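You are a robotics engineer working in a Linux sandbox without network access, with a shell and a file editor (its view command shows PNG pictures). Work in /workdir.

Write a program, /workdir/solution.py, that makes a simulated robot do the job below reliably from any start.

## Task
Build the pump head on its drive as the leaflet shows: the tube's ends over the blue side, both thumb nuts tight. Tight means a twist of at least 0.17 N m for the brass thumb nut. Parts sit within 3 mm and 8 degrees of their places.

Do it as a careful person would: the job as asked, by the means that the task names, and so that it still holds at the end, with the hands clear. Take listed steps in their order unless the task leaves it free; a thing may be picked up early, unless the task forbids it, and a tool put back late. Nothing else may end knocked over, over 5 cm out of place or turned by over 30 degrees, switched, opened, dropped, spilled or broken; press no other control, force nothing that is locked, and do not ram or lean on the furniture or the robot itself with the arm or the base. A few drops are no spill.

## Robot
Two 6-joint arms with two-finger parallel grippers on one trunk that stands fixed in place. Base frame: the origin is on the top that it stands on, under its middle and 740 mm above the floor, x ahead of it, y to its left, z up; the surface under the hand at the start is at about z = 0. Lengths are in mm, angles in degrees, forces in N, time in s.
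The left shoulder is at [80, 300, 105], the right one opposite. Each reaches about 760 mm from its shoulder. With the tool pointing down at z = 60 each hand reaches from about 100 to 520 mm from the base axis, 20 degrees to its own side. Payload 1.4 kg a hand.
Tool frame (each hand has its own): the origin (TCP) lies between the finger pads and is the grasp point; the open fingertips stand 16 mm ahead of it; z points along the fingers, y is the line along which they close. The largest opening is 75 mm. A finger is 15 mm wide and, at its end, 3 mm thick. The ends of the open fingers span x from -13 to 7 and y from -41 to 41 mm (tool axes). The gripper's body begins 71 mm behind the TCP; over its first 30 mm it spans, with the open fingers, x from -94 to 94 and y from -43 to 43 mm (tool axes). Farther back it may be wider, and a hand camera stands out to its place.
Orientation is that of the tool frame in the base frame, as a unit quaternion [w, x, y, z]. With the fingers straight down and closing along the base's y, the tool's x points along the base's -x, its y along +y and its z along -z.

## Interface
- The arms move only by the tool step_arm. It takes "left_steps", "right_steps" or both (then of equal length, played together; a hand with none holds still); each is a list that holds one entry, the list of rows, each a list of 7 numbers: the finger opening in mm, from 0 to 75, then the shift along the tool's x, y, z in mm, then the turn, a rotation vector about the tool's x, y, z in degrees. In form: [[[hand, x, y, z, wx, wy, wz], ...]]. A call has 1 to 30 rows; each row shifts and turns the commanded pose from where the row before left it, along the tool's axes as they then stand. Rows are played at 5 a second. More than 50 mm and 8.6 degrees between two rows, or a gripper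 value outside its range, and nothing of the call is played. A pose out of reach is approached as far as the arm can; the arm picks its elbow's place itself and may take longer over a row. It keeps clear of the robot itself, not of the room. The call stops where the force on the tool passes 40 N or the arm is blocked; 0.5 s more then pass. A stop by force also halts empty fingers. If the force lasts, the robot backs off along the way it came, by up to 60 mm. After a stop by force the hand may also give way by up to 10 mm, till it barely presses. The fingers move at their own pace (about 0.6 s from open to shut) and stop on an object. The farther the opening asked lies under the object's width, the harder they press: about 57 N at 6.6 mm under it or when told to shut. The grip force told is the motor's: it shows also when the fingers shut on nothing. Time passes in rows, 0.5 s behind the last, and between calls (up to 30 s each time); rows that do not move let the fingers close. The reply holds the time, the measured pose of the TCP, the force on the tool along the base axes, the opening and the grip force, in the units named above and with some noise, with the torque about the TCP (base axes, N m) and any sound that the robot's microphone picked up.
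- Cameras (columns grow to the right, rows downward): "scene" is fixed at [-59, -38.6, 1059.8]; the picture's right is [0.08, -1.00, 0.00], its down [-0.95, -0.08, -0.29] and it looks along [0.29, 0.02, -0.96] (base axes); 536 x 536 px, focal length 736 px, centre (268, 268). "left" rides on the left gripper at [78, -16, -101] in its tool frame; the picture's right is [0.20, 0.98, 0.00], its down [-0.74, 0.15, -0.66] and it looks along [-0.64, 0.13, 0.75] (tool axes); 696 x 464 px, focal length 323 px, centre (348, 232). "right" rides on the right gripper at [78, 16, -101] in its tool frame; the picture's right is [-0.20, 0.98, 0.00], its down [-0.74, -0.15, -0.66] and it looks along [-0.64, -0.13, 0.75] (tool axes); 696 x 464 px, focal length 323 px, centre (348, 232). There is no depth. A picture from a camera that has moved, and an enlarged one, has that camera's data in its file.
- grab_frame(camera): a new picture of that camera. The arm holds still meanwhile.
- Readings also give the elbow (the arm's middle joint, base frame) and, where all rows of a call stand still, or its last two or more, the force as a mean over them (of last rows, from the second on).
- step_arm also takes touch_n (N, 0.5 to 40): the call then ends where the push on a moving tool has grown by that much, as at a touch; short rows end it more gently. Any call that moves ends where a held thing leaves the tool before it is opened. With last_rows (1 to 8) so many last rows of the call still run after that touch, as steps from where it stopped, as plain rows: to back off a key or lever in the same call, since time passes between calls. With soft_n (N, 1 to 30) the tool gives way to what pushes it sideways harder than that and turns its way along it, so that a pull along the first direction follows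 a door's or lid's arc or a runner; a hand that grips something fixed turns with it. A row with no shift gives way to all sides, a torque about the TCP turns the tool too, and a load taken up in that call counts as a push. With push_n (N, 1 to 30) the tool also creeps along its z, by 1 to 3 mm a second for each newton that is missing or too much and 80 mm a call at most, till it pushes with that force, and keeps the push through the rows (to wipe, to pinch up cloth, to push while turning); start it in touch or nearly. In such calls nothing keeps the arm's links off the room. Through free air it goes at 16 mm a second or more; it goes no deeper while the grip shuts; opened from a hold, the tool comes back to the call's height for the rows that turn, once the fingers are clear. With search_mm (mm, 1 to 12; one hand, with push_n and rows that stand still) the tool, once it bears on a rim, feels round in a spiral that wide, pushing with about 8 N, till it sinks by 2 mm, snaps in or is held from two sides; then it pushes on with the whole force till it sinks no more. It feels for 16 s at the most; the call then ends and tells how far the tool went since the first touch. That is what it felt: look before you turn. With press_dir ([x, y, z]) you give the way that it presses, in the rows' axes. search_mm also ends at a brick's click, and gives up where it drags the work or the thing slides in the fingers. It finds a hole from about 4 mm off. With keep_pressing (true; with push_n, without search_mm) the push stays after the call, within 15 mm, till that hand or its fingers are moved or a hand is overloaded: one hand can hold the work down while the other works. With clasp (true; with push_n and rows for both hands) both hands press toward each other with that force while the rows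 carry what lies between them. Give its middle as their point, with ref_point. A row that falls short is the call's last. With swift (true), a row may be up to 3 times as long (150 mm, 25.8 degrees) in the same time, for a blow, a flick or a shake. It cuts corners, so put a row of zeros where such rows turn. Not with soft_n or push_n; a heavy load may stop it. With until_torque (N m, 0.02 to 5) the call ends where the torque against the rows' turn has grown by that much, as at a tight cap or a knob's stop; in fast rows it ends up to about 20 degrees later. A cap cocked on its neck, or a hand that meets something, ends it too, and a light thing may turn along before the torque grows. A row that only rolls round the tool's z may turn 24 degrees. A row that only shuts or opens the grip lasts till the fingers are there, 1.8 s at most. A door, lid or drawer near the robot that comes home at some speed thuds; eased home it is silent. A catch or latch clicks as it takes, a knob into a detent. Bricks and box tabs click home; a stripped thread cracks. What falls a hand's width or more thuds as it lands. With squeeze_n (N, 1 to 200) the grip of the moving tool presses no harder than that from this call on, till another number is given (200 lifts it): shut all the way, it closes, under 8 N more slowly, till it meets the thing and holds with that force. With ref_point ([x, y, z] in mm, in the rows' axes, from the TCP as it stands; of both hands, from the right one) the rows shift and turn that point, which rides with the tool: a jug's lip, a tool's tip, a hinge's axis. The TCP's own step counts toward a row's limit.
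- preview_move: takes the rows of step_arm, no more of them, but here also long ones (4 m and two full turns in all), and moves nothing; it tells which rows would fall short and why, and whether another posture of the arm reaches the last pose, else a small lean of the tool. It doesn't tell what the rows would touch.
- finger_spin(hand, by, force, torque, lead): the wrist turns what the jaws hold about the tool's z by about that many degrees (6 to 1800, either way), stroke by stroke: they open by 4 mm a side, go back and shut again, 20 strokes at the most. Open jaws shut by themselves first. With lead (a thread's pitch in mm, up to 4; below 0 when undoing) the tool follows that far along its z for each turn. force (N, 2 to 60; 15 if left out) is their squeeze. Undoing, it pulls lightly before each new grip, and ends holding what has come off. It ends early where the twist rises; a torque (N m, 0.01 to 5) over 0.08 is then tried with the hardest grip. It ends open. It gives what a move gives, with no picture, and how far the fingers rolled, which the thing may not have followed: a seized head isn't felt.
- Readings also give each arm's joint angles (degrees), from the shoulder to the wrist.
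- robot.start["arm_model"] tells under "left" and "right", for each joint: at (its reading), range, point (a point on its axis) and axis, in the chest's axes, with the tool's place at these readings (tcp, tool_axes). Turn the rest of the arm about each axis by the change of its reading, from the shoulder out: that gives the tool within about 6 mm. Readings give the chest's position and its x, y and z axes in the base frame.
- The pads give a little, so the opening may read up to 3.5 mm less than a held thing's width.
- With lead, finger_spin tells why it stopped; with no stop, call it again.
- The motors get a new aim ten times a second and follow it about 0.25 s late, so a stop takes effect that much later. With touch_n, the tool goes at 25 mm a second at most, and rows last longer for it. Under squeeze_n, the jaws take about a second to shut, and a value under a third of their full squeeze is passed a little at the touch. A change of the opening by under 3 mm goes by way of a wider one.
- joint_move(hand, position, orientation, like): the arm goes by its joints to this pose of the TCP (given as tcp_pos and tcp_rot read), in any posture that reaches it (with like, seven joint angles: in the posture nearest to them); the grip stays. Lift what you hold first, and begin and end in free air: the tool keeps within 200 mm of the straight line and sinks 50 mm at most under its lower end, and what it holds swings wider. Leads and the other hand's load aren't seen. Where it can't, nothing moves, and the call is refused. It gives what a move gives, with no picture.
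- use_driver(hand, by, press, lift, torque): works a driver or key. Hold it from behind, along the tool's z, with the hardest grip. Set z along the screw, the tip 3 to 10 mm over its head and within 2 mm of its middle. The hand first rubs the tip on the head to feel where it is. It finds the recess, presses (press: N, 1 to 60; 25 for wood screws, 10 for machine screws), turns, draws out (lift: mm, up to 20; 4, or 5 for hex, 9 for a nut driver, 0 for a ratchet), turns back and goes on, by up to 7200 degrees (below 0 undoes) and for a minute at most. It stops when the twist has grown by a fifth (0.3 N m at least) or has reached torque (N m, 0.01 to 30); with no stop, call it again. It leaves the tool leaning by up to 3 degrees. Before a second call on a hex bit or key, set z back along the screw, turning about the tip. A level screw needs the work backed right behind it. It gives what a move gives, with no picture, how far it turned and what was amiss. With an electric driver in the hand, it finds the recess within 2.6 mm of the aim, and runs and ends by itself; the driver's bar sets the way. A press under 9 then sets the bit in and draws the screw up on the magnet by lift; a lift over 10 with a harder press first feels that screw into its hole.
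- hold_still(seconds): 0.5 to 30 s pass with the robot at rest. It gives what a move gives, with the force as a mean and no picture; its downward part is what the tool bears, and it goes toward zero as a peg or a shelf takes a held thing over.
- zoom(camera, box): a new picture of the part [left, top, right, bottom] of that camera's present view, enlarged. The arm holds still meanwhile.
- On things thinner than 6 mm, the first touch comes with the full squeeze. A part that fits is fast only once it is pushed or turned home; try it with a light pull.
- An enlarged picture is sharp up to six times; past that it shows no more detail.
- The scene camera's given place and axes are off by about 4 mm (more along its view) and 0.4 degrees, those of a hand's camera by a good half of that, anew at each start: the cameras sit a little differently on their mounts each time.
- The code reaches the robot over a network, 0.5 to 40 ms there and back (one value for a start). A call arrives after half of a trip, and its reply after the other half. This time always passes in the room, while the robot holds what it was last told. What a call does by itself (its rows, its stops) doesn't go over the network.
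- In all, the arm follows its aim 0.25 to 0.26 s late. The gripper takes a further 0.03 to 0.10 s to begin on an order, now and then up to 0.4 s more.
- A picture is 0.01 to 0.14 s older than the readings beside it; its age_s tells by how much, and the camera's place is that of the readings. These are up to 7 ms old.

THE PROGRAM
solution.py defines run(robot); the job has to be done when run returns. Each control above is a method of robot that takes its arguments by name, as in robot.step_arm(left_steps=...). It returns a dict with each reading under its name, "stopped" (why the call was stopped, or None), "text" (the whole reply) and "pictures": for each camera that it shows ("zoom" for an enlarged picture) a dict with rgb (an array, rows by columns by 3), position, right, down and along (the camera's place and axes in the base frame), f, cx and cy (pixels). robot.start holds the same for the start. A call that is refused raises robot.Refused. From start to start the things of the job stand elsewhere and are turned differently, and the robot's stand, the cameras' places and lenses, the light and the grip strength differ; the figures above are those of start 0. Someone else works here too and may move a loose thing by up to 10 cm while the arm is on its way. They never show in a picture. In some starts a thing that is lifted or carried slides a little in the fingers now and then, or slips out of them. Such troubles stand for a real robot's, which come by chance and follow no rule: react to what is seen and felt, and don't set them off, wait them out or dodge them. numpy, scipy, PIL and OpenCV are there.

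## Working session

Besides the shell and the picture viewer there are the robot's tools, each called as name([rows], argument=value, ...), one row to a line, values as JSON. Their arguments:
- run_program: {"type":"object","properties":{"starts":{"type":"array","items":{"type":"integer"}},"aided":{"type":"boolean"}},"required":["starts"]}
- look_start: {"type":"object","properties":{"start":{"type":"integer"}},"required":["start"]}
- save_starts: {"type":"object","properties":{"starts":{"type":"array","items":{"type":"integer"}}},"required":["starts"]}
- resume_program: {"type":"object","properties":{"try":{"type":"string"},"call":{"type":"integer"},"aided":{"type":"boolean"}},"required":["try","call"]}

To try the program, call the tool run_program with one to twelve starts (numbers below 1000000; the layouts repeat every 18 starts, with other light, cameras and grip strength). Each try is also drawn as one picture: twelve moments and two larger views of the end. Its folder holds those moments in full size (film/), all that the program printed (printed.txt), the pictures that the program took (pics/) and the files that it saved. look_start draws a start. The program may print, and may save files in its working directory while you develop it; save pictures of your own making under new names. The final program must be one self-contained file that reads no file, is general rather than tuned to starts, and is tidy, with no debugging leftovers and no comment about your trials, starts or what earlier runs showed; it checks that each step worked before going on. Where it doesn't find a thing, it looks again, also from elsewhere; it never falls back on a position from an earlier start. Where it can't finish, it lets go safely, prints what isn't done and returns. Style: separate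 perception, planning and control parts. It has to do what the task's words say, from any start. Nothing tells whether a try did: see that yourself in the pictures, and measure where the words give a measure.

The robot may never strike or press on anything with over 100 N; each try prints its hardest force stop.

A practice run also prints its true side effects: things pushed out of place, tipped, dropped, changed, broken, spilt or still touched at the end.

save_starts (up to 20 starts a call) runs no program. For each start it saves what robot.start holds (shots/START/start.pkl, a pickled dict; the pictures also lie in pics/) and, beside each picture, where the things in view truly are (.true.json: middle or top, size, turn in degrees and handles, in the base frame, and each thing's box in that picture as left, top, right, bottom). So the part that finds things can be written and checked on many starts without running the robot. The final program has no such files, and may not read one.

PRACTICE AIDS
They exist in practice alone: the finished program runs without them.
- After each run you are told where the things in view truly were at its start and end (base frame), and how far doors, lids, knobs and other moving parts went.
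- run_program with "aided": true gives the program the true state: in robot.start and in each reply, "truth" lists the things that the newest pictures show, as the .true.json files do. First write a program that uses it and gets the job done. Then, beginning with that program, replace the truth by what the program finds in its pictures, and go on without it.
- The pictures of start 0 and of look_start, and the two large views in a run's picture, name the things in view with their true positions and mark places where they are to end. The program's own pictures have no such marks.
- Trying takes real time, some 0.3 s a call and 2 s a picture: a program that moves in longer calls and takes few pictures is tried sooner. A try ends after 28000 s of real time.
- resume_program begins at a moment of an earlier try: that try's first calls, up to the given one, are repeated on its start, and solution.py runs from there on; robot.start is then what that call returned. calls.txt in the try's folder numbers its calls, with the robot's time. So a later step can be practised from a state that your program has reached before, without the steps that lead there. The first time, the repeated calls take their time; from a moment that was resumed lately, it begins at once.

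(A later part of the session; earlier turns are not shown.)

run_program(starts=[55,56,57,59,60,61,62,64,66,69,70,71])

```text
start 55: the program ran to its end; ended at 141 s after 111 calls; force stops 0; side effects: none; picture: runs/030_start55/film.png
truly, at the start (base frame, mm): spare pump drive middle [261.0, -36.0, 53.0], turned -77.0 degrees; pump rotor middle [148.0, 262.0, 16.0], turned 6.0 degrees; pump roller middle [142.0, -82.0, 8.0], turned -27.0 degrees; pump roller middle [147.0, 35.0, 8.0], turned 170.0 degrees; pump roller middle [404.0, -49.0, 8.0], turned -108.0 degrees; roller keeper disc middle [320.0, 153.0, 18.0], turned -119.0 degrees; tube track middle [228.0, -274.0, 23.0], turned -89.0 degrees; pump head cover middle [397.0, -327.0, 25.0], turned -127.0 degrees; brass thumb nut middle [113.0, -203.0, 8.0], turned -135.0 degrees; brass thumb nut middle [219.0, -436.0, 8.0], turned -140.0 degrees; pump housing board middle [289.0, -273.0, 8.0], turned -89.0 degrees; rotor parts board middle [296.0, 206.0, 8.0], turned -99.0 degrees; yellow spill cloth middle [476.0, 434.0, 21.0], its own corners [[498.0, 469.0, 3.0], [463.0, 538.0, 14.0], [392.0, 404.0, 3.0], [527.0, 312.0, 3.0]], 36% lying open; white spill cloth middle [289.0, 458.0, 18.0], its own corners [[362.0, 477.0, 3.0], [244.0, 417.0, 3.0], [165.0, 523.0, 3.0], [405.0, 521.0, 3.0]], 45% lying open; pump leaflet middle [555.0, -16.0, 133.0], turned -94.0 degrees
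truly, at the end (base frame, mm): spare pump drive middle [261.0, -36.0, 53.0], turned -77.0 degrees; pump rotor middle [148.0, 262.0, 16.0], turned 6.0 degrees; pump roller middle [142.0, -82.0, 8.0], turned -27.0 degrees; pump roller middle [147.0, 35.0, 8.0], turned 170.0 degrees; pump roller middle [404.0, -49.0, 8.0], turned -108.0 degrees; roller keeper disc middle [320.0, 153.0, 18.0], turned -119.0 degrees; tube track middle [228.0, -274.0, 23.0], turned -89.0 degrees; pump head cover middle [397.0, -327.0, 25.0], turned -127.0 degrees; brass thumb nut middle [113.0, -203.0, 8.0], turned -135.0 degrees; brass thumb nut middle [219.0, -436.0, 8.0], turned -140.0 degrees; pump housing board middle [289.0, -273.0, 8.0], turned -89.0 degrees; white spill cloth middle [289.0, 458.0, 18.0], its own corners [[362.0, 477.0, 3.0], [244.0, 417.0, 3.0], [165.0, 523.0, 3.0], [405.0, 521.0, 3.0]], 45% lying open; rotor parts board middle [296.0, 206.0, 8.0], turned -99.0 degrees; yellow spill cloth middle [476.0, 434.0, 21.0], its own corners [[498.0, 469.0, 3.0], [463.0, 538.0, 14.0], [392.0, 404.0, 3.0], [527.0, 312.0, 3.0]], 36% lying open
34 SETBACK in pick a pose is out of reach
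46 SETBACK in pick a pose is out of reach
58 SETBACK in pick a pose is out of reach
70 SETBACK in pick a pose is out of reach
82 SETBACK in pick a pose is out of reach
94 SETBACK in pick a pose is out of reach
106 SETBACK in pick a pose is out of reach
Not done: rotor and all after it, because a pose is out of reach.
111 cpu 60 sim 140.7

start 56: the program ran to its end; ended at 1255 s after 792 calls; force stops 0; side effects: none; picture: runs/030_start56/film.png
truly, at the start (base frame, mm): spare pump drive middle [343.0, 147.0, 53.0], turned 155.0 degrees; pump rotor middle [171.0, 398.0, 16.0], turned -36.0 degrees; pump roller middle [414.0, 316.0, 8.0], turned 89.0 degrees; pump roller middle [396.0, 269.0, 8.0], turned 172.0 degrees; pump roller middle [173.0, 191.0, 8.0], turned 171.0 degrees; roller keeper disc middle [317.0, 319.0, 18.0], turned -110.0 degrees; tube track middle [-11.0, -119.0, 17.0], turned -71.0 degrees; pump head cover middle [282.0, -1.0, 15.0], turned 2.0 degrees; brass thumb nut middle [325.0, -282.0, 8.0], turned -90.0 degrees; brass thumb nut middle [339.0, -223.0, 14.0], turned 31.0 degrees; rotor parts board middle [285.0, 367.0, 8.0], turned -90.0 degrees; pump housing board middle [290.0, -129.0, 8.0], turned -83.0 degrees; pump leaflet middle [574.0, 135.0, 133.0], turned -87.0 degrees; yellow spill cloth middle [476.0, 584.0, 21.0], its own corners [[498.0, 619.0, 3.0], [463.0, 688.0, 14.0], [392.0, 554.0, 3.0], [527.0, 462.0, 3.0]], 36% lying open; white spill cloth middle [289.0, 608.0, 18.0], its own corners [[362.0, 627.0, 3.0], [244.0, 567.0, 3.0], [165.0, 673.0, 3.0], [405.0, 671.0, 3.0]], 45% lying open
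truly, at the end (base frame, mm): spare pump drive middle [343.0, 149.0, 53.0], turned 156.0 degrees; pump rotor middle [344.0, 149.0, 74.0], turned 36.0 degrees; roller keeper disc middle [344.0, 150.0, 86.0], turned 156.0 degrees; tube track middle [346.0, 154.0, 75.0], turned -24.0 degrees; pump head cover middle [344.0, 148.0, 103.0], turned -24.0 degrees; brass thumb nut middle [393.0, 126.0, 104.0], turned -8.0 degrees; brass thumb nut middle [294.0, 171.0, 104.0], turned 84.0 degrees; rotor parts board middle [285.0, 367.0, 8.0], turned -90.0 degrees; pump housing board middle [290.0, -129.0, 8.0], turned -83.0 degrees; white spill cloth middle [289.0, 608.0, 18.0], its own corners [[362.0, 627.0, 3.0], [244.0, 567.0, 3.0], [165.0, 673.0, 3.0], [405.0, 671.0, 3.0]], 45% lying open; pump leaflet middle [574.0, 135.0, 133.0], turned -87.0 degrees
210 SETBACK in travel there is no free way
215 SETBACK in travel there is no free way
219 SETBACK in travel there is no free way
223 SETBACK in travel there is no free way
228 SETBACK in travel the right arm was stopped on its way: stopped in row 10 (right hand): the held thing left the tool; the commanded pose is now the measured one
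339 SETBACK in insert the track does not sit right
792 cpu 150 sim 1255.2

start 57: the program ran to its end; ended at 1105 s after 716 calls; force stops 0; side effects: none; picture: runs/030_start57/film.png
truly, at the start (base frame, mm): spare pump drive middle [310.0, 82.0, 53.0], turned -86.0 degrees; pump rotor middle [238.0, 332.0, 20.0], turned 0.0 degrees; pump roller middle [193.0, 141.0, 8.0], turned -20.0 degrees; pump roller middle [469.0, 138.0, 8.0], turned -70.0 degrees; pump roller middle [142.0, 210.0, 8.0], turned -1.0 degrees; roller keeper disc middle [360.0, 253.0, 18.0], turned -108.0 degrees; tube track middle [140.0, 30.0, 17.0], turned 51.0 degrees; pump head cover middle [437.0, 16.0, 12.0], turned -96.0 degrees; brass thumb nut middle [429.0, -296.0, 14.0], turned -108.0 degrees; brass thumb nut middle [312.0, -261.0, 14.0], turned -132.0 degrees; rotor parts board middle [327.0, 300.0, 8.0], turned -88.0 degrees; pump housing board middle [343.0, -204.0, 8.0], turned -86.0 degrees; white spill cloth middle [339.0, 558.0, 18.0], its own corners [[412.0, 577.0, 3.0], [294.0, 517.0, 3.0], [215.0, 623.0, 3.0], [455.0, 621.0, 3.0]], 45% lying open; yellow spill cloth middle [526.0, 534.0, 21.0], its own corners [[548.0, 569.0, 3.0], [513.0, 638.0, 14.0], [442.0, 504.0, 3.0], [577.0, 412.0, 3.0]], 36% lying open; pump leaflet middle [616.0, 97.0, 133.0], turned -94.0 degrees
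truly, at the end (base frame, mm): spare pump drive middle [310.0, 83.0, 53.0], turned -86.0 degrees; pump rotor middle [309.0, 83.0, 74.0], turned 34.0 degrees; roller keeper disc middle [309.0, 83.0, 86.0], turned -86.0 degrees; tube track middle [304.0, 82.0, 75.0], turned -86.0 degrees; pump head cover middle [310.0, 83.0, 103.0], turned -86.0 degrees; brass thumb nut middle [307.0, 136.0, 104.0], turned -21.0 degrees; brass thumb nut middle [313.0, 29.0, 104.0], turned -117.0 degrees; rotor parts board middle [327.0, 300.0, 8.0], turned -88.0 degrees; pump housing board middle [343.0, -204.0, 8.0], turned -86.0 degrees; white spill cloth middle [339.0, 558.0, 18.0], its own corners [[412.0, 577.0, 3.0], [294.0, 517.0, 3.0], [215.0, 623.0, 3.0], [455.0, 621.0, 3.0]], 45% lying open; yellow spill cloth middle [526.0, 534.0, 21.0], its own corners [[548.0, 569.0, 3.0], [513.0, 638.0, 14.0], [442.0, 504.0, 3.0], [577.0, 412.0, 3.0]], 36% lying open
436 SETBACK in see_loose the nut is not where it was
473 SETBACK in see_loose the nut is not where it was
716 cpu 122 sim 1104.7

start 59: the program ran to its end; ended at 213 s after 174 calls; force stops 0; side effects: none; picture: runs/030_start59/film.png
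truly, at the start (base frame, mm): spare pump drive middle [299.0, 66.0, 53.0], turned 99.0 degrees; pump rotor middle [195.0, 257.0, 16.0], turned 126.0 degrees; pump roller middle [140.0, 159.0, 8.0], turned -64.0 degrees; pump roller middle [206.0, 387.0, 8.0], turned 114.0 degrees; pump roller middle [198.0, 21.0, 8.0], turned 18.0 degrees; roller keeper disc middle [370.0, 262.0, 18.0], turned -107.0 degrees; tube track middle [284.0, -177.0, 23.0], turned -80.0 degrees; pump head cover middle [443.0, -250.0, 20.0], turned -93.0 degrees; brass thumb nut middle [287.0, -348.0, 8.0], turned -60.0 degrees; brass thumb nut middle [112.0, -183.0, 8.0], turned -102.0 degrees; rotor parts board middle [336.0, 309.0, 8.0], turned -87.0 degrees; pump housing board middle [345.0, -166.0, 8.0], turned -80.0 degrees; white spill cloth middle [339.0, 558.0, 18.0], its own corners [[412.0, 577.0, 3.0], [294.0, 517.0, 3.0], [215.0, 623.0, 3.0], [455.0, 621.0, 3.0]], 45% lying open; yellow spill cloth middle [526.0, 534.0, 21.0], its own corners [[548.0, 569.0, 3.0], [513.0, 638.0, 14.0], [442.0, 504.0, 3.0], [577.0, 412.0, 3.0]], 36% lying open; pump leaflet middle [623.0, 81.0, 133.0], turned -89.0 degrees
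truly, at the end (base frame, mm): spare pump drive middle [299.0, 66.0, 53.0], turned 99.0 degrees; pump rotor middle [299.0, 66.0, 74.0], turned 98.0 degrees; pump roller middle [281.0, 63.0, 74.0], turned -141.0 degrees; pump roller middle [306.0, 82.0, 74.0], turned 157.0 degrees; roller keeper disc middle [370.0, 262.0, 18.0], turned -107.0 degrees; tube track middle [284.0, -177.0, 23.0], turned -80.0 degrees; pump head cover middle [443.0, -250.0, 20.0], turned -93.0 degrees; brass thumb nut middle [287.0, -348.0, 8.0], turned -60.0 degrees; brass thumb nut middle [112.0, -183.0, 8.0], turned -102.0 degrees; rotor parts board middle [336.0, 309.0, 8.0], turned -87.0 degrees; pump housing board middle [345.0, -166.0, 8.0], turned -80.0 degrees; white spill cloth middle [339.0, 558.0, 18.0], its own corners [[412.0, 577.0, 3.0], [294.0, 517.0, 3.0], [215.0, 623.0, 3.0], [455.0, 621.0, 3.0]], 45% lying open; yellow spill cloth middle [526.0, 534.0, 21.0], its own corners [[548.0, 569.0, 3.0], [513.0, 638.0, 14.0], [442.0, 504.0, 3.0], [577.0, 412.0, 3.0]], 36% lying open
138 SETBACK in plan the roller is out of reach
145 SETBACK in plan the roller is out of reach
150 SETBACK in plan the roller is out of reach
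155 SETBACK in plan the roller is out of reach
160 SETBACK in plan the roller is out of reach
165 SETBACK in plan the roller is out of reach
170 SETBACK in plan the roller is out of reach
Not done: rollers and all after it, because the roller is out of reach.
174 cpu 42 sim 212.6

start 60: the program ran to its end; ended at 997 s after 609 calls; force stops 0; side effects: none; picture: runs/030_start60/film.png
truly, at the start (base frame, mm): spare pump drive middle [169.0, 106.0, 53.0], turned -172.0 degrees; pump rotor middle [474.0, 327.0, 16.0], turned -71.0 degrees; pump roller middle [205.0, 213.0, 8.0], turned 141.0 degrees; pump roller middle [450.0, 250.0, 8.0], turned -178.0 degrees; pump roller middle [443.0, 99.0, 8.0], turned 34.0 degrees; roller keeper disc middle [351.0, 281.0, 18.0], turned -117.0 degrees; tube track middle [299.0, -230.0, 23.0], turned 175.0 degrees; pump head cover middle [211.0, -355.0, 12.0], turned -159.0 degrees; brass thumb nut middle [333.0, 172.0, 8.0], turned 130.0 degrees; brass thumb nut middle [364.0, 70.0, 8.0], turned -145.0 degrees; rotor parts board middle [325.0, 332.0, 8.0], turned -97.0 degrees; pump housing board middle [323.0, -196.0, 8.0], turned -93.0 degrees; white spill cloth middle [339.0, 558.0, 18.0], its own corners [[412.0, 577.0, 3.0], [294.0, 517.0, 3.0], [215.0, 623.0, 3.0], [455.0, 621.0, 3.0]], 45% lying open; yellow spill cloth middle [526.0, 534.0, 21.0], its own corners [[548.0, 569.0, 3.0], [513.0, 638.0, 14.0], [442.0, 504.0, 3.0], [577.0, 412.0, 3.0]], 36% lying open; pump leaflet middle [619.0, 97.0, 133.0], turned -89.0 degrees
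truly, at the end (base frame, mm): spare pump drive middle [169.0, 106.0, 53.0], turned -172.0 degrees; pump rotor middle [169.0, 106.0, 74.0], turned 69.0 degrees; roller keeper disc middle [169.0, 107.0, 86.0], turned -171.0 degrees; tube track middle [168.0, 113.0, 75.0], turned -171.0 degrees; pump head cover middle [169.0, 106.0, 103.0], turned 8.0 degrees; brass thumb nut middle [222.0, 114.0, 104.0], turned 119.0 degrees; brass thumb nut middle [116.0, 99.0, 104.0], turned -139.0 degrees; rotor parts board middle [325.0, 332.0, 8.0], turned -97.0 degrees; pump housing board middle [323.0, -196.0, 8.0], turned -93.0 degrees; yellow spill cloth middle [526.0, 534.0, 21.0], its own corners [[548.0, 569.0, 3.0], [513.0, 638.0, 14.0], [442.0, 504.0, 3.0], [577.0, 412.0, 3.0]], 36% lying open
609 cpu 84 sim 996.9

start 61: the program ran to its end; ended at 1046 s after 632 calls; force stops 0; side effects: none; picture: runs/030_start61/film.png
truly, at the start (base frame, mm): spare pump drive middle [333.0, 182.0, 53.0], turned -123.0 degrees; pump rotor middle [180.0, 198.0, 16.0], turned -174.0 degrees; pump roller middle [460.0, 205.0, 8.0], turned 6.0 degrees; pump roller middle [154.0, 374.0, 8.0], turned -63.0 degrees; pump roller middle [174.0, 451.0, 8.0], turned 144.0 degrees; roller keeper disc middle [367.0, 369.0, 18.0], turned -110.0 degrees; tube track middle [285.0, -217.0, 17.0], turned -125.0 degrees; pump head cover middle [476.0, -129.0, 21.0], turned -14.0 degrees; brass thumb nut middle [442.0, 1.0, 14.0], turned 86.0 degrees; rotor parts board middle [335.0, 417.0, 8.0], turned -90.0 degrees; pump leaflet middle [624.0, 166.0, 133.0], turned -92.0 degrees; pump housing board middle [336.0, -65.0, 8.0], turned -104.0 degrees; yellow spill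 cloth middle [526.0, 634.0, 21.0], its own corners [[548.0, 669.0, 3.0], [513.0, 738.0, 14.0], [442.0, 604.0, 3.0], [577.0, 512.0, 3.0]], 36% lying open; white spill cloth middle [339.0, 658.0, 18.0], its own corners [[412.0, 677.0, 3.0], [294.0, 617.0, 3.0], [215.0, 723.0, 3.0], [455.0, 721.0, 3.0]], 45% lying open
truly, at the end (base frame, mm): spare pump drive middle [333.0, 183.0, 53.0], turned -123.0 degrees; pump rotor middle [333.0, 183.0, 74.0], turned -1.0 degrees; pump roller middle [333.0, 200.0, 74.0], turned 113.0 degrees; pump roller middle [317.0, 174.0, 74.0], turned 128.0 degrees; roller keeper disc middle [333.0, 183.0, 86.0], turned 119.0 degrees; tube track middle [328.0, 186.0, 75.0], turned -123.0 degrees; pump head cover middle [333.0, 183.0, 103.0], turned 57.0 degrees; brass thumb nut middle [304.0, 137.0, 104.0], turned -102.0 degrees; brass thumb nut middle [362.0, 228.0, 104.0], turned 5.0 degrees; rotor parts board middle [335.0, 417.0, 8.0], turned -90.0 degrees; pump housing board middle [336.0, -64.0, 8.0], turned -104.0 degrees; white spill cloth middle [339.0, 658.0, 18.0], its own corners [[412.0, 677.0, 3.0], [294.0, 617.0, 3.0], [215.0, 723.0, 3.0], [455.0, 721.0, 3.0]], 45% lying open; pump leaflet middle [624.0, 166.0, 133.0], turned -92.0 degrees
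632 cpu 84 sim 1046.0

start 62: the program ran to its end; ended at 1057 s after 649 calls; force stops 0; side effects: none; picture: runs/030_start62/film.png
truly, at the start (base frame, mm): spare pump drive middle [292.0, -133.0, 53.0], turned -172.0 degrees; pump rotor middle [191.0, 138.0, 19.0], turned 22.0 degrees; pump roller middle [117.0, 159.0, 8.0], turned 130.0 degrees; pump roller middle [433.0, 150.0, 8.0], turned 107.0 degrees; pump roller middle [321.0, -11.0, 8.0], turned -122.0 degrees; roller keeper disc middle [323.0, 121.0, 18.0], turned -114.0 degrees; tube track middle [181.0, -519.0, 17.0], turned 152.0 degrees; pump head cover middle [427.0, -354.0, 24.0], turned 23.0 degrees; brass thumb nut middle [380.0, -10.0, 8.0], turned -128.0 degrees; brass thumb nut middle [139.0, -232.0, 8.0], turned 151.0 degrees; yellow spill cloth middle [476.0, 384.0, 21.0], its own corners [[498.0, 419.0, 3.0], [463.0, 488.0, 14.0], [392.0, 354.0, 3.0], [527.0, 262.0, 3.0]], 36% lying open; pump housing board middle [299.0, -350.0, 8.0], turned -84.0 degrees; white spill cloth middle [289.0, 408.0, 18.0], its own corners [[362.0, 427.0, 3.0], [244.0, 367.0, 3.0], [165.0, 473.0, 3.0], [405.0, 471.0, 3.0]], 45% lying open; rotor parts board middle [295.0, 171.0, 8.0], turned -94.0 degrees; pump leaflet middle [564.0, -59.0, 133.0], turned -88.0 degrees
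truly, at the end (base frame, mm): spare pump drive middle [292.0, -132.0, 53.0], turned -173.0 degrees; pump rotor middle [292.0, -133.0, 74.0], turned -53.0 degrees; roller keeper disc middle [292.0, -133.0, 86.0], turned 67.0 degrees; tube track middle [291.0, -126.0, 75.0], turned -173.0 degrees; pump head cover middle [292.0, -132.0, 103.0], turned 8.0 degrees; brass thumb nut middle [345.0, -126.0, 104.0], turned -104.0 degrees; brass thumb nut middle [238.0, -139.0, 104.0], turned -88.0 degrees; white spill cloth middle [289.0, 408.0, 18.0], its own corners [[362.0, 427.0, 3.0], [244.0, 367.0, 3.0], [165.0, 473.0, 3.0], [405.0, 471.0, 3.0]], 45% lying open; pump housing board middle [299.0, -350.0, 8.0], turned -84.0 degrees; rotor parts board middle [295.0, 171.0, 8.0], turned -94.0 degrees; yellow spill cloth middle [476.0, 384.0, 21.0], its own corners [[498.0, 419.0, 3.0], [463.0, 488.0, 14.0], [392.0, 354.0, 3.0], [527.0, 262.0, 3.0]], 36% lying open; folded teal scrub top middle [119.0, 686.0, 29.0], turned -89.0 degrees; folded teal scrub top middle [136.0, 691.0, 9.0], turned -91.0 degrees; pump leaflet middle [564.0, -59.0, 133.0], turned -88.0 degrees
649 cpu 95 sim 1056.5

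start 64: the program ran to its end; ended at 1249 s after 803 calls; force stops 0; side effects: none; picture: runs/030_start64/film.png
truly, at the start (base frame, mm): spare pump drive middle [439.0, 74.0, 53.0], turned -91.0 degrees; pump rotor middle [325.0, 339.0, 27.0], turned -143.0 degrees; pump roller middle [262.0, 98.0, 8.0], turned -161.0 degrees; pump roller middle [73.0, 85.0, 8.0], turned -42.0 degrees; pump roller middle [362.0, -69.0, 8.0], turned -8.0 degrees; roller keeper disc middle [352.0, 226.0, 18.0], turned -109.0 degrees; tube track middle [120.0, -87.0, 17.0], turned 83.0 degrees; pump head cover middle [190.0, -395.0, 12.0], turned 178.0 degrees; brass thumb nut middle [308.0, -141.0, 14.0], turned 167.0 degrees; brass thumb nut middle [233.0, 2.0, 8.0], turned 0.0 degrees; rotor parts board middle [319.0, 273.0, 8.0], turned -89.0 degrees; pump housing board middle [335.0, -233.0, 8.0], turned -90.0 degrees; white spill cloth middle [339.0, 508.0, 18.0], its own corners [[412.0, 527.0, 3.0], [294.0, 467.0, 3.0], [215.0, 573.0, 3.0], [455.0, 571.0, 3.0]], 45% lying open; yellow spill cloth middle [526.0, 484.0, 21.0], its own corners [[548.0, 519.0, 3.0], [513.0, 588.0, 14.0], [442.0, 454.0, 3.0], [577.0, 362.0, 3.0]], 36% lying open; pump leaflet middle [622.0, 26.0, 133.0], turned -91.0 degrees
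truly, at the end (base frame, mm): spare pump drive middle [439.0, 74.0, 53.0], turned -91.0 degrees; pump rotor middle [440.0, 74.0, 74.0], turned 150.0 degrees; roller keeper disc middle [440.0, 73.0, 86.0], turned 31.0 degrees; tube track middle [433.0, 74.0, 75.0], turned -91.0 degrees; pump head cover middle [439.0, 74.0, 103.0], turned -91.0 degrees; brass thumb nut middle [438.0, 20.0, 104.0], turned -96.0 degrees; brass thumb nut middle [440.0, 128.0, 104.0], turned 52.0 degrees; rotor parts board middle [319.0, 273.0, 8.0], turned -89.0 degrees; pump housing board middle [335.0, -233.0, 8.0], turned -90.0 degrees; white spill cloth middle [339.0, 508.0, 18.0], its own corners [[412.0, 527.0, 3.0], [294.0, 467.0, 3.0], [215.0, 573.0, 3.0], [455.0, 571.0, 3.0]], 45% lying open; yellow spill cloth middle [526.0, 484.0, 21.0], its own corners [[548.0, 519.0, 3.0], [513.0, 588.0, 14.0], [442.0, 454.0, 3.0], [577.0, 362.0, 3.0]], 36% lying open
273 SETBACK in travel the left arm was stopped on its way: stopped in row 12 (left hand): the held thing left the tool; the commanded pose is now the measured one
308 SETBACK in travel the right arm was stopped on its way: stopped in row 9 (right hand): the held thing left the tool; the commanded pose is now the measured one
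803 cpu 105 sim 1249.2

start 66: the program ran to its end; ended at 1379 s after 1241 calls; force stops 0; side effects: none; picture: runs/030_start66/film.png
truly, at the start (base frame, mm): spare pump drive middle [391.0, 39.0, 53.0], turned 23.0 degrees; pump rotor middle [314.0, 424.0, 20.0], turned 96.0 degrees; pump roller middle [406.0, 184.0, 8.0], turned 101.0 degrees; pump roller middle [135.0, 207.0, 8.0], turned -8.0 degrees; pump roller middle [180.0, 147.0, 8.0], turned -111.0 degrees; roller keeper disc middle [367.0, 269.0, 18.0], turned -110.0 degrees; tube track middle [194.0, -212.0, 22.0], turned 177.0 degrees; pump head cover middle [182.0, 45.0, 12.0], turned 104.0 degrees; brass thumb nut middle [264.0, 158.0, 8.0], turned -67.0 degrees; brass thumb nut middle [204.0, -352.0, 8.0], turned 54.0 degrees; rotor parts board middle [335.0, 317.0, 8.0], turned -90.0 degrees; pump housing board middle [319.0, -191.0, 8.0], turned -94.0 degrees; white spill cloth middle [339.0, 558.0, 18.0], its own corners [[412.0, 577.0, 3.0], [294.0, 517.0, 3.0], [215.0, 623.0, 3.0], [455.0, 621.0, 3.0]], 45% lying open; yellow spill cloth middle [526.0, 534.0, 21.0], its own corners [[548.0, 569.0, 3.0], [513.0, 638.0, 14.0], [442.0, 504.0, 3.0], [577.0, 412.0, 3.0]], 36% lying open; pump leaflet middle [624.0, 97.0, 133.0], turned -91.0 degrees
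truly, at the end (base frame, mm): spare pump drive middle [389.0, 39.0, 53.0], turned 22.0 degrees; pump rotor middle [389.0, 39.0, 74.0], turned 22.0 degrees; roller keeper disc middle [389.0, 39.0, 86.0], turned -98.0 degrees; tube track middle [392.0, 33.0, 75.0], turned 22.0 degrees; pump head cover middle [389.0, 40.0, 104.0], turned 22.0 degrees; brass thumb nut middle [339.0, 19.0, 104.0], turned -70.0 degrees; brass thumb nut middle [62.0, 17.0, 8.0], turned 12.0 degrees; rotor parts board middle [333.0, 317.0, 8.0], turned -89.0 degrees; pump housing board middle [319.0, -191.0, 8.0], turned -94.0 degrees; yellow spill cloth middle [526.0, 534.0, 21.0], its own corners [[548.0, 569.0, 3.0], [513.0, 638.0, 14.0], [442.0, 504.0, 3.0], [577.0, 412.0, 3.0]], 36% lying open
546 SETBACK in twist a pose is out of reach
667 SETBACK in plan no nut can be found
779 SETBACK in plan no nut can be found
894 SETBACK in plan no nut can be found
1009 SETBACK in plan no nut can be found
1121 SETBACK in plan no nut can be found
1236 SETBACK in plan no nut can be found
Not done: nuts and all after it, because no nut can be found.
1241 cpu 212 sim 1379.1

start 69: the program ran to its end; ended at 1091 s after 702 calls; force stops 0; side effects: none; picture: runs/030_start69/film.png
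truly, at the start (base frame, mm): spare pump drive middle [202.0, -26.0, 53.0], turned 149.0 degrees; pump rotor middle [442.0, 77.0, 16.0], turned 171.0 degrees; pump roller middle [373.0, 303.0, 14.0], turned -121.0 degrees; pump roller middle [376.0, 359.0, 8.0], turned 101.0 degrees; roller keeper disc middle [367.0, 169.0, 18.0], turned -110.0 degrees; tube track middle [267.0, -294.0, 23.0], turned -88.0 degrees; pump head cover middle [390.0, -381.0, 20.0], turned -95.0 degrees; brass thumb nut middle [367.0, 21.0, 8.0], turned -155.0 degrees; brass thumb nut middle [394.0, -62.0, 8.0], turned 8.0 degrees; pump housing board middle [328.0, -291.0, 8.0], turned -88.0 degrees; rotor parts board middle [335.0, 217.0, 8.0], turned -90.0 degrees; white spill cloth middle [339.0, 458.0, 18.0], its own corners [[412.0, 477.0, 3.0], [294.0, 417.0, 3.0], [215.0, 523.0, 3.0], [455.0, 521.0, 3.0]], 45% lying open; yellow spill cloth middle [526.0, 434.0, 21.0], its own corners [[548.0, 469.0, 3.0], [513.0, 538.0, 14.0], [442.0, 404.0, 3.0], [577.0, 312.0, 3.0]], 36% lying open; pump leaflet middle [609.0, -19.0, 133.0], turned -86.0 degrees
truly, at the end (base frame, mm): spare pump drive middle [202.0, -26.0, 53.0], turned 149.0 degrees; pump rotor middle [202.0, -26.0, 74.0], turned 149.0 degrees; pump roller middle [220.0, -27.0, 74.0], turned -71.0 degrees; roller keeper disc middle [202.0, -26.0, 86.0], turned 149.0 degrees; tube track middle [205.0, -21.0, 75.0], turned 149.0 degrees; pump head cover middle [202.0, -26.0, 103.0], turned -31.0 degrees; brass thumb nut middle [156.0, 1.0, 104.0], turned -113.0 degrees; brass thumb nut middle [248.0, -54.0, 104.0], turned 25.0 degrees; pump housing board middle [328.0, -291.0, 8.0], turned -88.0 degrees; white spill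 cloth middle [339.0, 458.0, 18.0], its own corners [[412.0, 477.0, 3.0], [294.0, 417.0, 3.0], [215.0, 523.0, 3.0], [455.0, 521.0, 3.0]], 45% lying open; rotor parts board middle [335.0, 220.0, 8.0], turned -90.0 degrees; yellow spill cloth middle [526.0, 434.0, 21.0], its own corners [[548.0, 469.0, 3.0], [513.0, 538.0, 14.0], [442.0, 404.0, 3.0], [577.0, 312.0, 3.0]], 36% lying open
168 SETBACK in see_loose the roller is not where it was
702 cpu 112 sim 1090.8

start 70: the program ran to its end; ended at 1180 s after 759 calls; force stops 0; side effects: none; picture: runs/030_start70/film.png
truly, at the start (base frame, mm): spare pump drive middle [347.0, -172.0, 53.0], turned 24.0 degrees; pump rotor middle [471.0, 15.0, 16.0], turned -65.0 degrees; pump roller middle [158.0, 56.0, 8.0], turned -106.0 degrees; pump roller middle [501.0, 176.0, 8.0], turned 72.0 degrees; pump roller middle [117.0, -101.0, 8.0], turned -140.0 degrees; roller keeper disc middle [367.0, 69.0, 18.0], turned -110.0 degrees; tube track middle [198.0, -492.0, 21.0], turned 132.0 degrees; pump head cover middle [452.0, -474.0, 21.0], turned 130.0 degrees; brass thumb nut middle [200.0, -81.0, 8.0], turned -13.0 degrees; brass thumb nut middle [345.0, -407.0, 14.0], turned 108.0 degrees; white spill cloth middle [339.0, 358.0, 18.0], its own corners [[412.0, 377.0, 3.0], [294.0, 317.0, 3.0], [215.0, 423.0, 3.0], [455.0, 421.0, 3.0]], 45% lying open; yellow spill cloth middle [526.0, 334.0, 21.0], its own corners [[548.0, 369.0, 3.0], [513.0, 438.0, 14.0], [442.0, 304.0, 3.0], [577.0, 212.0, 3.0]], 36% lying open; pump housing board middle [315.0, -402.0, 8.0], turned -92.0 degrees; rotor parts board middle [335.0, 117.0, 8.0], turned -90.0 degrees; pump leaflet middle [628.0, -109.0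, 133.0], turned -92.0 degrees
truly, at the end (base frame, mm): spare pump drive middle [347.0, -172.0, 53.0], turned 24.0 degrees; pump rotor middle [347.0, -172.0, 74.0], turned -95.0 degrees; pump roller middle [339.0, -156.0, 74.0], turned -79.0 degrees; pump roller middle [337.0, -187.0, 74.0], turned 15.0 degrees; pump roller middle [365.0, -173.0, 74.0], turned -166.0 degrees; roller keeper disc middle [347.0, -172.0, 86.0], turned 25.0 degrees; tube track middle [350.0, -178.0, 75.0], turned 24.0 degrees; pump head cover middle [347.0, -172.0, 103.0], turned 24.0 degrees; brass thumb nut middle [298.0, -194.0, 104.0], turned -36.0 degrees; brass thumb nut middle [396.0, -150.0, 104.0], turned -86.0 degrees; white spill cloth middle [339.0, 358.0, 18.0], its own corners [[412.0, 377.0, 3.0], [294.0, 317.0, 3.0], [215.0, 423.0, 3.0], [455.0, 421.0, 3.0]], 45% lying open; pump housing board middle [315.0, -402.0, 8.0], turned -92.0 degrees; rotor parts board middle [335.0, 117.0, 8.0], turned -90.0 degrees; yellow spill cloth middle [526.0, 334.0, 21.0], its own corners [[548.0, 369.0, 3.0], [513.0, 438.0, 14.0], [442.0, 304.0, 3.0], [577.0, 212.0, 3.0]], 36% lying open
100 SETBACK in pick the roller cannot be grasped as it lies
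169 SETBACK in see_loose the roller is not where it was
558 SETBACK in enter the nut does not go onto its seat
759 cpu 106 sim 1179.8

start 71: the program ran to its end; ended at 992 s after 641 calls; force stops 0; side effects: none; picture: runs/030_start71/film.png
truly, at the start (base frame, mm): spare pump drive middle [233.0, -216.0, 53.0], turned 166.0 degrees; pump rotor middle [289.0, 154.0, 22.0], turned -19.0 degrees; pump roller middle [148.0, -110.0, 8.0], turned -133.0 degrees; pump roller middle [80.0, -139.0, 8.0], turned -37.0 degrees; pump roller middle [47.0, -83.0, 8.0], turned -137.0 degrees; roller keeper disc middle [317.0, 19.0, 18.0], turned -110.0 degrees; tube track middle [369.0, -451.0, 23.0], turned 136.0 degrees; pump head cover middle [91.0, -460.0, 12.0], turned -111.0 degrees; brass thumb nut middle [368.0, -193.0, 8.0], turned 122.0 degrees; brass thumb nut middle [352.0, -336.0, 14.0], turned -172.0 degrees; yellow spill cloth middle [476.0, 284.0, 21.0], its own corners [[498.0, 319.0, 3.0], [463.0, 388.0, 14.0], [392.0, 254.0, 3.0], [527.0, 162.0, 3.0]], 36% lying open; white spill cloth middle [289.0, 308.0, 18.0], its own corners [[362.0, 327.0, 3.0], [244.0, 267.0, 3.0], [165.0, 373.0, 3.0], [405.0, 371.0, 3.0]], 45% lying open; pump housing board middle [291.0, -429.0, 8.0], turned -87.0 degrees; pump leaflet middle [582.0, -160.0, 133.0], turned -91.0 degrees; rotor parts board middle [285.0, 67.0, 8.0], turned -90.0 degrees
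truly, at the end (base frame, mm): spare pump drive middle [233.0, -216.0, 53.0], turned 166.0 degrees; pump rotor middle [233.0, -215.0, 74.0], turned 46.0 degrees; roller keeper disc middle [233.0, -215.0, 86.0], turned -73.0 degrees; tube track middle [235.0, -209.0, 75.0], turned 166.0 degrees; pump head cover middle [233.0, -216.0, 103.0], turned -14.0 degrees; brass thumb nut middle [286.0, -229.0, 104.0], turned 148.0 degrees; brass thumb nut middle [181.0, -203.0, 104.0], turned -60.0 degrees; white spill cloth middle [289.0, 308.0, 18.0], its own corners [[362.0, 327.0, 3.0], [244.0, 267.0, 3.0], [165.0, 373.0, 3.0], [405.0, 371.0, 3.0]], 45% lying open; pump housing board middle [292.0, -429.0, 8.0], turned -87.0 degrees; yellow spill cloth middle [476.0, 284.0, 21.0], its own corners [[498.0, 319.0, 3.0], [463.0, 388.0, 14.0], [392.0, 254.0, 3.0], [527.0, 162.0, 3.0]], 36% lying open; rotor parts board middle [285.0, 67.0, 8.0], turned -90.0 degrees; folded teal scrub top middle [119.0, 586.0, 29.0], turned -89.0 degrees; folded teal scrub top middle [136.0, 591.0, 9.0], turned -91.0 degrees; pump leaflet middle [582.0, -160.0, 133.0], turned -91.0 degrees
641 cpu 117 sim 991.9
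```

```bash
cd /workdir; cat tmp/sum.sh; sed -n 1,75p runs/030_start55/trace.txt | cut -c1-220
```

```text
#!/bin/bash
# usage: sum.sh run  -> condensed trace
grep -v -E "choose|settle|slide|lower|hunt|refine|match|see_drive|examine|see_held|travel|turned|twist|  plan \(|insert|enter \(|release|jump" runs/$1/trace.txt | cut -c1-${2:-170}
   0     0s  survey ()
   1     1s   l jump -> [ 0.31 -0.05  0.33 -0.81  0.22  0.62]
   2     3s   r jump -> [ 0.45  0.14 -0.42 -0.95  0.27  0.41]
   2     3s    search ((leaflet drive rotor roller disc track cover nut) 7)
  12     3s       examine leaflet s0.99 v1.0 [548.9 -12.4 5.4] y-93.8 t0.7
  12     3s       examine drive s0.96 v1.0 [256.5 -32.3 -1.5] y-77.6 t0.1
  12     3s       examine rotor board s0.64 v0.9 [237.3 -264.6 0.6] y90.6 t0.0
  12     3s       examine rotor board s0.89 v1.0 [289.8 210.0 3.8] y-99.3 t0.2
  12     3s       examine housing board s0.92 v0.9 [282.9 -269.4 -1.3] y-89.4 t0.0
  12     3s       examine track s0.88 v0.9 [229.0 -271.2 3.3] y-89.7 t0.8
  12     3s       examine disc s0.85 v1.0 [314.8 158.0 15.4] y0.7 t1.0
  12     3s       examine nut s0.95 v0.9 [106.3 -199.7 -0.8] y10.8 t1.2
  12     3s       examine roller s0.84 v1.0 [397.9 -45.1 0.7] y-0.0 t0.3
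  12     3s       examine roller s0.76 v1.0 [141.3 39.5 -0.1] y-0.0 t0.7
  12     3s       examine roller s0.81 v1.0 [135.4 -78.2 -0.0] y-0.0 t0.8
  12     3s       examine rotor s0.93 v1.0 [142.3 267.4 2.6] y5.7 t0.3
  12     3s       examine cover s0.88 v0.8 [394.3 -323.0 5.1] y53.6 t9.6
  12     3s     scan from [-134.  -47. 1046.] cpu 24 ((leaflet[548.9 -12.4 5.4] y-93.8 t0.7 drive[256.5 -32.3 -1.5] y-77.6 t0.1 housing board[282.9 -269.4 -1.3] y-89.4 t0.0 rotor board[289.8 210.0 3.8] y-99.3 t0.2 track[
  13    30s     l travel -> q [65. -1. 97. 85. 90. 55.] at [127.  68. 164.]
  14    30s       match fingertips s0.81 v1.0 pic14 moved [ 1.  -1.3 -1.9  0.1 -0.  -0.1]
  19    30s       examine nut s0.68 v0.8 [112.7 -169.3 -3.5] y13.0 t6.0
  19    30s       examine roller s0.84 v1.0 [142.9 60.9 -1.1] y0.0 t5.0
  19    30s       examine roller s0.73 v1.0 [139.9 -55.2 -5.3] y-0.0 t5.5
  19    30s     scan from [ 48.  67. 263.] cpu 2 ((roller[142.9 60.9 -1.1] y0.0 t5.0) ())
  20    36s     l travel -> q [ -8. -27.  99.  82.  90.   0.] at [237. 326. 237.]
  21    38s     r travel -> q [-10.  20.  68.  84.  90.  55.] at [ 420. -325.  180.]
  22    38s       match fingertips s0.87 v1.0 pic22 moved [-1.2 -1.5  0.1 -0.1 -0.   0.1]
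  27    38s       examine nut s0.91 v1.0 [213.2 -445.3 3.3] y5.5 t3.8
  27    38s     scan from [ 388. -244.  276.] cpu 1 ((nut[213.2 -445.3 3.3] y5.5 t3.8) ())
  27    38s  mount (seat[ 0.  0. 58.])
  27    38s    plan (seat[ 0.  0. 58.])
  27    38s      choose -> 1.0 22.3 lean -20
  27    38s      choose -> -1.0 inf 
  28    38s      choose -> 1.0 322.0 lean -20
  28    38s      choose -> 1.0 5.1 lean 5
  28    38s      choose -> 1.0 13.5 lean -20
  28    38s      choose -> 1.0 4.2 lean 0
  28    38s      choose -> 1.0 13.7 lean -20
  28    38s      choose -> 1.0 4.5 lean 0
  29    38s      choose -> 1.0 322.0 lean -20
  29    38s      choose -> -1.0 19.9 lean 0
  29    38s      choose -> 1.0 13.7 lean -20
  29    38s      choose -> -1.0 4.7 lean 0
  29    38s      choose -> 1.0 13.9 lean -20
  29    38s      choose -> -1.0 6.1 lean 0
  29    38s    plan -> (left rotor[142.3 267.4 2.6] y5.7 t0.3 seat[ 0.  0. 58.]) cpu 32
  30    45s   r travel -> q [ -8. -28. 100.  82.  90.   1.] at [ 235. -324.  237.]
  30    45s   l meet_drive ()
  31    48s     l travel -> q [59. 18. 68. 84. 90. -0.] at [235.   8. 188.]
  32    48s       match fingertips s0.87 v1.0 pic32 moved [ 0.   0.  -0.1  0.  -0.  -0. ]
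  33    48s       hunt drive s0.94 v0.9 pic33 moved [-19.5   5.3  -5.5  -3.7   3.4   1.5]
  33    48s     l see_drive -> bias [ 3.87 -2.96  3.51 -4.84  2.95  1.74]
  34    48s       refine drive s0.89 v0.9 pic34 moved [-0.1 -0.   0.3 -0.2  0.2  0. ]
  34    48s     l see_drive -> bias [ 3.96 -3.35  4.15 -5.31  3.07  1.78]
  34    48s   l pick (rotor[142.3 267.4 2.6] y5.7 t0.3 seat[ 0.  0. 58.])
  34    48s      choose -> 1.0 28.5 lean -20
  34    48s     SETBACK in pick a pose is out of reach
  34    48s  recover ()
  34    48s   l get_clear ()
  36    50s   r get_clear ()
  38    52s  locate_drive ()
  38    52s    withdraw ()
  39    55s     l travel -> q [ -7. -28. 100.  81.  91.   1.] at [245. 320. 233.]
  40    55s     examine drive s0.90 v1.0 [255.6 -32.3 0.4] y-77.6 t0.2
  40    55s  mount (seat[ 0.  0. 58.])
  40    55s    plan (seat[ 0.  0. 58.])
  40    55s      choose -> 1.0 34.5 lean -20
  40    55s      choose -> -1.0 inf 
  41    55s      choose -> 1.0 361.9 lean -20
  41    55s      choose -> 1.0 6.0 lean 0
  41    55s      choose -> 1.0 530.3 lean -20
  41    55s      choose -> 1.0 5.8 lean 0
  41    55s      choose -> 1.0 25.9 lean -20
  41    55s      choose -> 1.0 5.9 lean 0
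  42    55s      choose -> 1.0 361.9 lean -20
```

```bash
cd /workdir; cat src/a_geom.py src/g_space.py
```

```text
import copy
import functools
import itertools
import math

import cv2
import numpy as np
from scipy.spatial import ConvexHull, KDTree
from scipy.spatial.transform import Rotation

HANDS = ("left", "right")
UP = np.array([0.0, 0.0, 1.0])


def unit(v):
    v = np.asarray(v, float)
    return v / np.maximum(np.linalg.norm(v, axis=-1, keepdims=True), 1e-12)


def first(items):
    return items[0]


def wrap(angle, period=360.0):
    return (angle + period / 2) % period - period / 2


def rot(vector_deg):
    return cv2.Rodrigues(np.radians(np.asarray(vector_deg, float)))[0]


def rotvec(matrix):
    return Rotation.from_matrix(matrix[:3, :3]).as_rotvec(degrees=True)


def pose(position=(0, 0, 0), rotation=None, yaw=0.0):
    out = np.eye(4)
    out[:3, :3] = rot([0, 0, yaw]) if rotation is None else rotation
    out[:3, 3] = position
    return out


def inv(frame):
    turn = frame[:3, :3].T
    return pose(-turn @ frame[:3, 3], turn)


def apply(frame, points):
    return np.asarray(points, float) @ frame[:3, :3].T + frame[:3, 3]


def shifted(frame, shift):
    out = np.array(frame)
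    out[..., :3, 3] += shift
    return out


def turned(frame, vector_deg, pivot):
    turn = rot(vector_deg)
    return pose(pivot - turn @ pivot, turn) @ frame


def yaw_of(frame):
    return math.degrees(math.atan2(frame[1, 0] - frame[0, 1], frame[0, 0] + frame[1, 1]))


def tilt_of(frame):
    return math.degrees(math.acos(np.clip(frame[2, 2], -1, 1)))


def tool_down(heading, lean=0.0):
    """Fingers down, the hand camera looking along the heading; a lean swings the fingertips that way."""
    return rot([0, 0, heading]) @ rot([0, 180 - lean, 0])


class Kinematics:
    """Closed-form kinematics of one arm; the bias is how far its joints truly stand from their readings."""

    def __init__(self, model, chest):
        keep = [0, 1, 3, 4, 5, 6]
        self.at = np.array(model["at"])[keep]
        self.limits = np.array(model["range"])[keep]
        self.points = np.array(model["point"])[keep] + chest
        self.axes = unit(np.array(model["axis"])[keep])
        self.twists = np.zeros((6, 4, 4))
        self.twists[:, :3, :3] = np.cross(np.eye(3), self.axes[:, None])
        self.twists[:, :3, 3] = np.cross(self.points, self.axes)
        u, _, vt = np.linalg.svd(np.array(model["tool_axes"]).T)
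        self.tool = pose(np.array(model["tcp"]) + chest, u @ vt)
        self.side = -np.sign(self.axes[0, 2])
        self.bias = np.zeros(6)
        square = np.array([0, 0, 90, 90, 90, 0.0])
        tool, points, _ = self.chain(square)
        self.base = points[0, :2]
        self.shoulder = points[1] - [*self.base, 0]
        self.upper = points[2, 2] - points[1, 2]
        fore = points[3] - points[2]
        self.fore = math.hypot(fore[0], fore[2])
        self.crank = math.atan2(fore[0], fore[2])
        self.link = points[3, 2] - points[4, 2]
        self.wrist = apply(inv(tool), [points[5, 0], points[5, 1], points[4, 2]])

    def chain(self, joints):
        """Tool pose, and a point and direction for each joint's axis, for one posture or a stack of postures."""
        turns = np.radians(joints + self.bias - self.at)[..., None, None]
        motions = np.eye(4) + np.sin(turns) * self.twists + (1 - np.cos(turns)) * (self.twists @ self.twists)
        frames = np.stack(list(itertools.accumulate(np.moveaxis(motions, -3, 0), np.matmul)), -3)
        points, axes = (np.einsum("...ij,...j->...i", frames[..., :3, :3], v) for v in (self.points, self.axes))
        return frames[..., -1, :, :] @ self.tool, points + frames[..., :3, 3], axes

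    def forward(self, joints):
        return self.chain(joints)[0]

    def jacobian(self, joints):
        """Shift (mm) and turn (degrees) of the tool for one degree of each joint."""
        tool, points, axes = self.chain(joints)
        return np.vstack([np.radians(np.cross(axes, tool[:3, 3] - points)).T, axes.T])

    def inverse(self, frames):
        """Joint angles for one pose or a stack of poses; not-a-number where it is too far."""
        x, z = frames[..., :3, 0], frames[..., :3, 2]
        wrist = frames[..., :3, :3] @ self.wrist + frames[..., :3, 3] - [*self.base, 0]
        azimuth = np.arctan2(wrist[..., 1], wrist[..., 0])
        c, s = np.cos(azimuth), np.sin(azimuth)
        out, across = np.stack([c, s, 0 * c], -1), np.stack([-s, c, 0 * c], -1)
        pitch = np.arctan2((z * out).sum(-1), z[..., 2]) % (2 * np.pi)
        swing = np.arcsin(np.clip((z * across).sum(-1), -1, 1))
        r = np.hypot(wrist[..., 0], wrist[..., 1]) - self.shoulder[0] - self.link * np.sin(pitch)
        h = wrist[..., 2] - self.shoulder[2] - self.link * np.cos(pitch)
        with np.errstate(invalid="ignore"):
            bend = np.arccos((r * r + h * h - self.upper ** 2 - self.fore ** 2) / (2 * self.upper * self.fore))
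        lift = np.arctan2(r, h) - np.arctan2(self.fore * np.sin(bend), self.upper + self.fore * np.cos(bend))
        elbow = bend - self.crank + np.pi / 2
        normal = out * np.cos(pitch)[..., None] - UP * np.sin(pitch)[..., None]
        roll = np.arctan2((np.cross(normal, x) * z).sum(-1), (normal * x).sum(-1))
        return np.degrees(np.stack([-self.side * azimuth, lift, elbow, pitch - lift - elbow,
                                    np.pi / 2 + self.side * swing, -self.side * roll], -1)) - self.bias

    def margin(self, joints):
        """Degrees to the nearest joint limit or to a stretched elbow; negative where out of reach."""
        low = np.maximum(self.limits[:, 0], [-150, -90, 24, -90, 0, -180])
        room = np.minimum(joints - low, self.limits[:, 1] - joints).min(-1)
        return np.nan_to_num(room, nan=-90.0)


# ---------------------------------------------------------------- planning: free space and paths

MAST = Solid([cylinder(52, 0, 40), cylinder(46, 40, 95),
              np.vstack([around(24, 80), around(30, 650, (-170, 0))])])
ARM_BASES = Solid([piece for y in (-300, 300)
                   for piece in (cylinder(50, 0, 165, (65, y)), block((25, 95), (y - 100, y + 100), (0, 20)))])

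# The robot keeps its hands off itself by rough shapes: balls (x, y, z, radius) in tool axes, and round-ended rods.
HAND_BALLS = [(x, side * y, z, radius) for side in (1, -1)
              for x, y, z, radius in ((-1, 36, -1, 18), (-2, 52, -61, 22), (-35, 27, -66, 47), (-77, 44, -74, 32))]
BODY_RODS = [((0, 0, 0), (0, 0, 26), 50), ((9, 0, 80), (-267, 0, 650), 18),
             ((60, 231, 46), (60, 369, 46), 38), ((60, -231, 46), (60, -369, 46), 38)]


def body_gap(kinematics, joints):
    """How far the hand is from where the robot would hold it back, for one posture or a stack of postures."""
    tool, points, _ = kinematics.chain(joints - kinematics.bias)
    balls = np.array(HAND_BALLS + [(83, -19 * kinematics.side, -121, 24)])
    centres = balls[:, :3] @ tool[..., :3, :3].swapaxes(-1, -2) + tool[..., None, :3, 3]
    gaps = []
    for start, end, radius in BODY_RODS + [(points[..., 1:2, :], points[..., 2:3, :], 40)]:
        along, out = np.subtract(end, start), centres - start
        share = np.clip((out * along).sum(-1, keepdims=True) / (along * along).sum(-1, keepdims=True), 0, 1)
        gaps.append((np.linalg.norm(out - share * along, axis=-1) - radius - balls[:, 3]).min(-1))
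    return np.nan_to_num(np.min(gaps, 0), nan=-90.0)


@functools.lru_cache(maxsize=None)
def hand_cloud(opening, side):
    """Points on the hand in tool axes, closer together toward the fingertips."""
    fingers = [finger_pieces(s, opening) for s in (1, -1)]
    return np.vstack([Solid([f[0] for f in fingers]).cloud(4.0), Solid([f[1] for f in fingers]).cloud(8.0),
                      Solid(hand_solid(opening).pieces[2:4] + hand_solid(opening).pieces[6:]
                            + [block((66, 94), (-16 * side - 14, -16 * side + 14), (-118, -86))]).cloud(16.0)])


def arm_solid(kinematics, joints):
    tool, points, _ = kinematics.chain(joints)
    around_joint = block((-45, 45), (-45, 45), (-45, 45))
    links = [np.vstack([a + around_joint, b + around_joint]) for a, b in zip(points[1:4], points[2:5])]
    return Solid(links + [apply(tool, block((-98, 94), (-64, 64), (-170, -50))), apply(tool, block((-52, 7), (-58, 58), (-50, 16)))])


@functools.lru_cache(maxsize=None)
def fence(low, high):
    """Walls that keep the hands between two values of y."""
    return Solid([block((-600, 1200), ys, (0, 900)) for ys in ((low - 500, low), (high, high + 500))])


def eased(kinematics, tool, margin=3.0, radius=0.0, pivot=(0, 0, 16)):
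    """A tool pose leaned outward just enough to come within reach, and raised by what a load of that radius dips."""
    pivot = apply(tool, pivot)
    axis = np.cross(unit([*(pivot[:2] - kinematics.base), 0]), UP)
    for lean in range(70):
        leaned = shifted(turned(tool, axis * lean, pivot), UP * radius * math.sin(math.radians(lean)))
        if kinematics.margin(kinematics.inverse(leaned)) >= margin:
            return leaned
    return tool


class Space:
    """What one arm must keep clear of: the table, the robot, and the solids given with their poses."""

    def __init__(self, kinematics, obstacles):
        self.kinematics = kinematics
        self.obstacles = [(solid, inv(frame)) for solid, frame in obstacles] + [(MAST, np.eye(4)), (ARM_BASES, np.eye(4))]

    def wrist_cloud(self, frames):
        """The wrist motor, which stands out from the hand in the plane of the arm."""
        wrist = frames[:, :3, :3] @ self.kinematics.wrist + frames[:, :3, 3]
        across = unit(np.cross(UP, wrist - [*self.kinematics.base, 0]))
        out = unit(np.cross(frames[:, :3, 2], across))
        axes = np.stack([out, across, np.cross(out, across)], 1)
        return wrist[:, None] + block((30, 65, 100), (-32, 0, 32), (-32, 32)) @ axes

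    def points(self, frames, opening, load=None):
        frames = np.reshape(frames, (-1, 4, 4))
        cloud = hand_cloud(round(opening), self.kinematics.side)
        cloud = cloud if load is None else np.vstack([cloud, load])
        points = cloud @ frames[:, :3, :3].transpose(0, 2, 1) + frames[:, None, :3, 3]
        return np.concatenate([points, self.wrist_cloud(frames)], 1)

    def clearance(self, frames, opening, load=None):
        """For each tool pose, the least distance of the hand (and the load's points) from anything."""
        points = self.points(frames, opening, load)
        gaps = [solid.distance(apply(back, points)).min(-1) for solid, back in self.obstacles]
        return np.min(gaps + [points[..., 2].min(1)], 0)

    def crowding(self, frame, opening, rise, floor):
        """A cost for coming down onto a tool pose, which grows with everything that the hand passes closely."""
        points = self.points([shifted(frame, UP * z) for z in (0, rise / 2, rise)], opening).reshape(-1, 3)
        gaps = np.concatenate([solid.gaps(apply(back, points), 14.0) for solid, back in self.obstacles]
                              + [[min(points[:, 2].min() - floor, 14.0)]])
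        return ((14 - gaps) ** 3 / 1000).sum() + 10 * np.maximum(0.5 - gaps, 0).max()

    def hidden(self, points, eye):
        """The share of the points that the obstacles hide from the eye."""
        return screened(points, eye, [(solid, inv(back), -1.0) for solid, back in self.obstacles]).mean()

    def room(self, points, reach):
        """How far each point is from the nearest obstacle."""
        return np.min([solid.distance(apply(back, points), reach) for solid, back in self.obstacles], 0)

    def route(self, start, goal, opening, load=None, wanted=25.0):
        """Joint angles along a way from start to goal, over cruising postures where the straight way is too tight."""
        def cruise(joints, lift):
            return np.array([joints[0], lift, 82 - lift * 0.75, 80, 90, joints[5]])

        def raised(joints, by):
            return np.minimum(joints + [0, -by * 0.3, -by * 0.7, by * 0.4, 0, 0], np.maximum(joints, self.top))

        options = [[]] + [[raised(start, by), raised(goal, by)] for by in (10, 20)]
        for lift in (0, -25):
            a, b = cruise(start, lift), cruise(goal, lift)
            options += [[a], [b], [a, b], [raised(start, 12), a, b, raised(goal, 12)]]
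        best = None
        for stops in options:
            path = self.joined([start, *stops, goal])
            frames = self.kinematics.forward(path)
            gaps = np.minimum(self.clearance(frames, opening, load), body_gap(self.kinematics, path) + 15)
            run = np.concatenate([[0], np.cumsum(np.linalg.norm(np.diff(frames[:, :3, 3], axis=0), axis=1))])
            needed = np.minimum(wanted, np.minimum(gaps[0] + 0.3 * run, gaps[-1] + 0.3 * (run[-1] - run)) - 3)
            lack = (needed - gaps).max()
            if best is None or lack < best[0]:
                best = lack, [start, *stops, goal]
            if lack <= 0:
                break
        return best

    @property
    def top(self):
        return self.kinematics.limits[:, 1] - 3

    @staticmethod
    def joined(stops, step=3.0):
        legs = [np.linspace(a, b, int(np.abs(b - a).max() / step) + 2)[1:] for a, b in zip(stops, stops[1:])]
        return np.vstack([stops[0], *legs])
```

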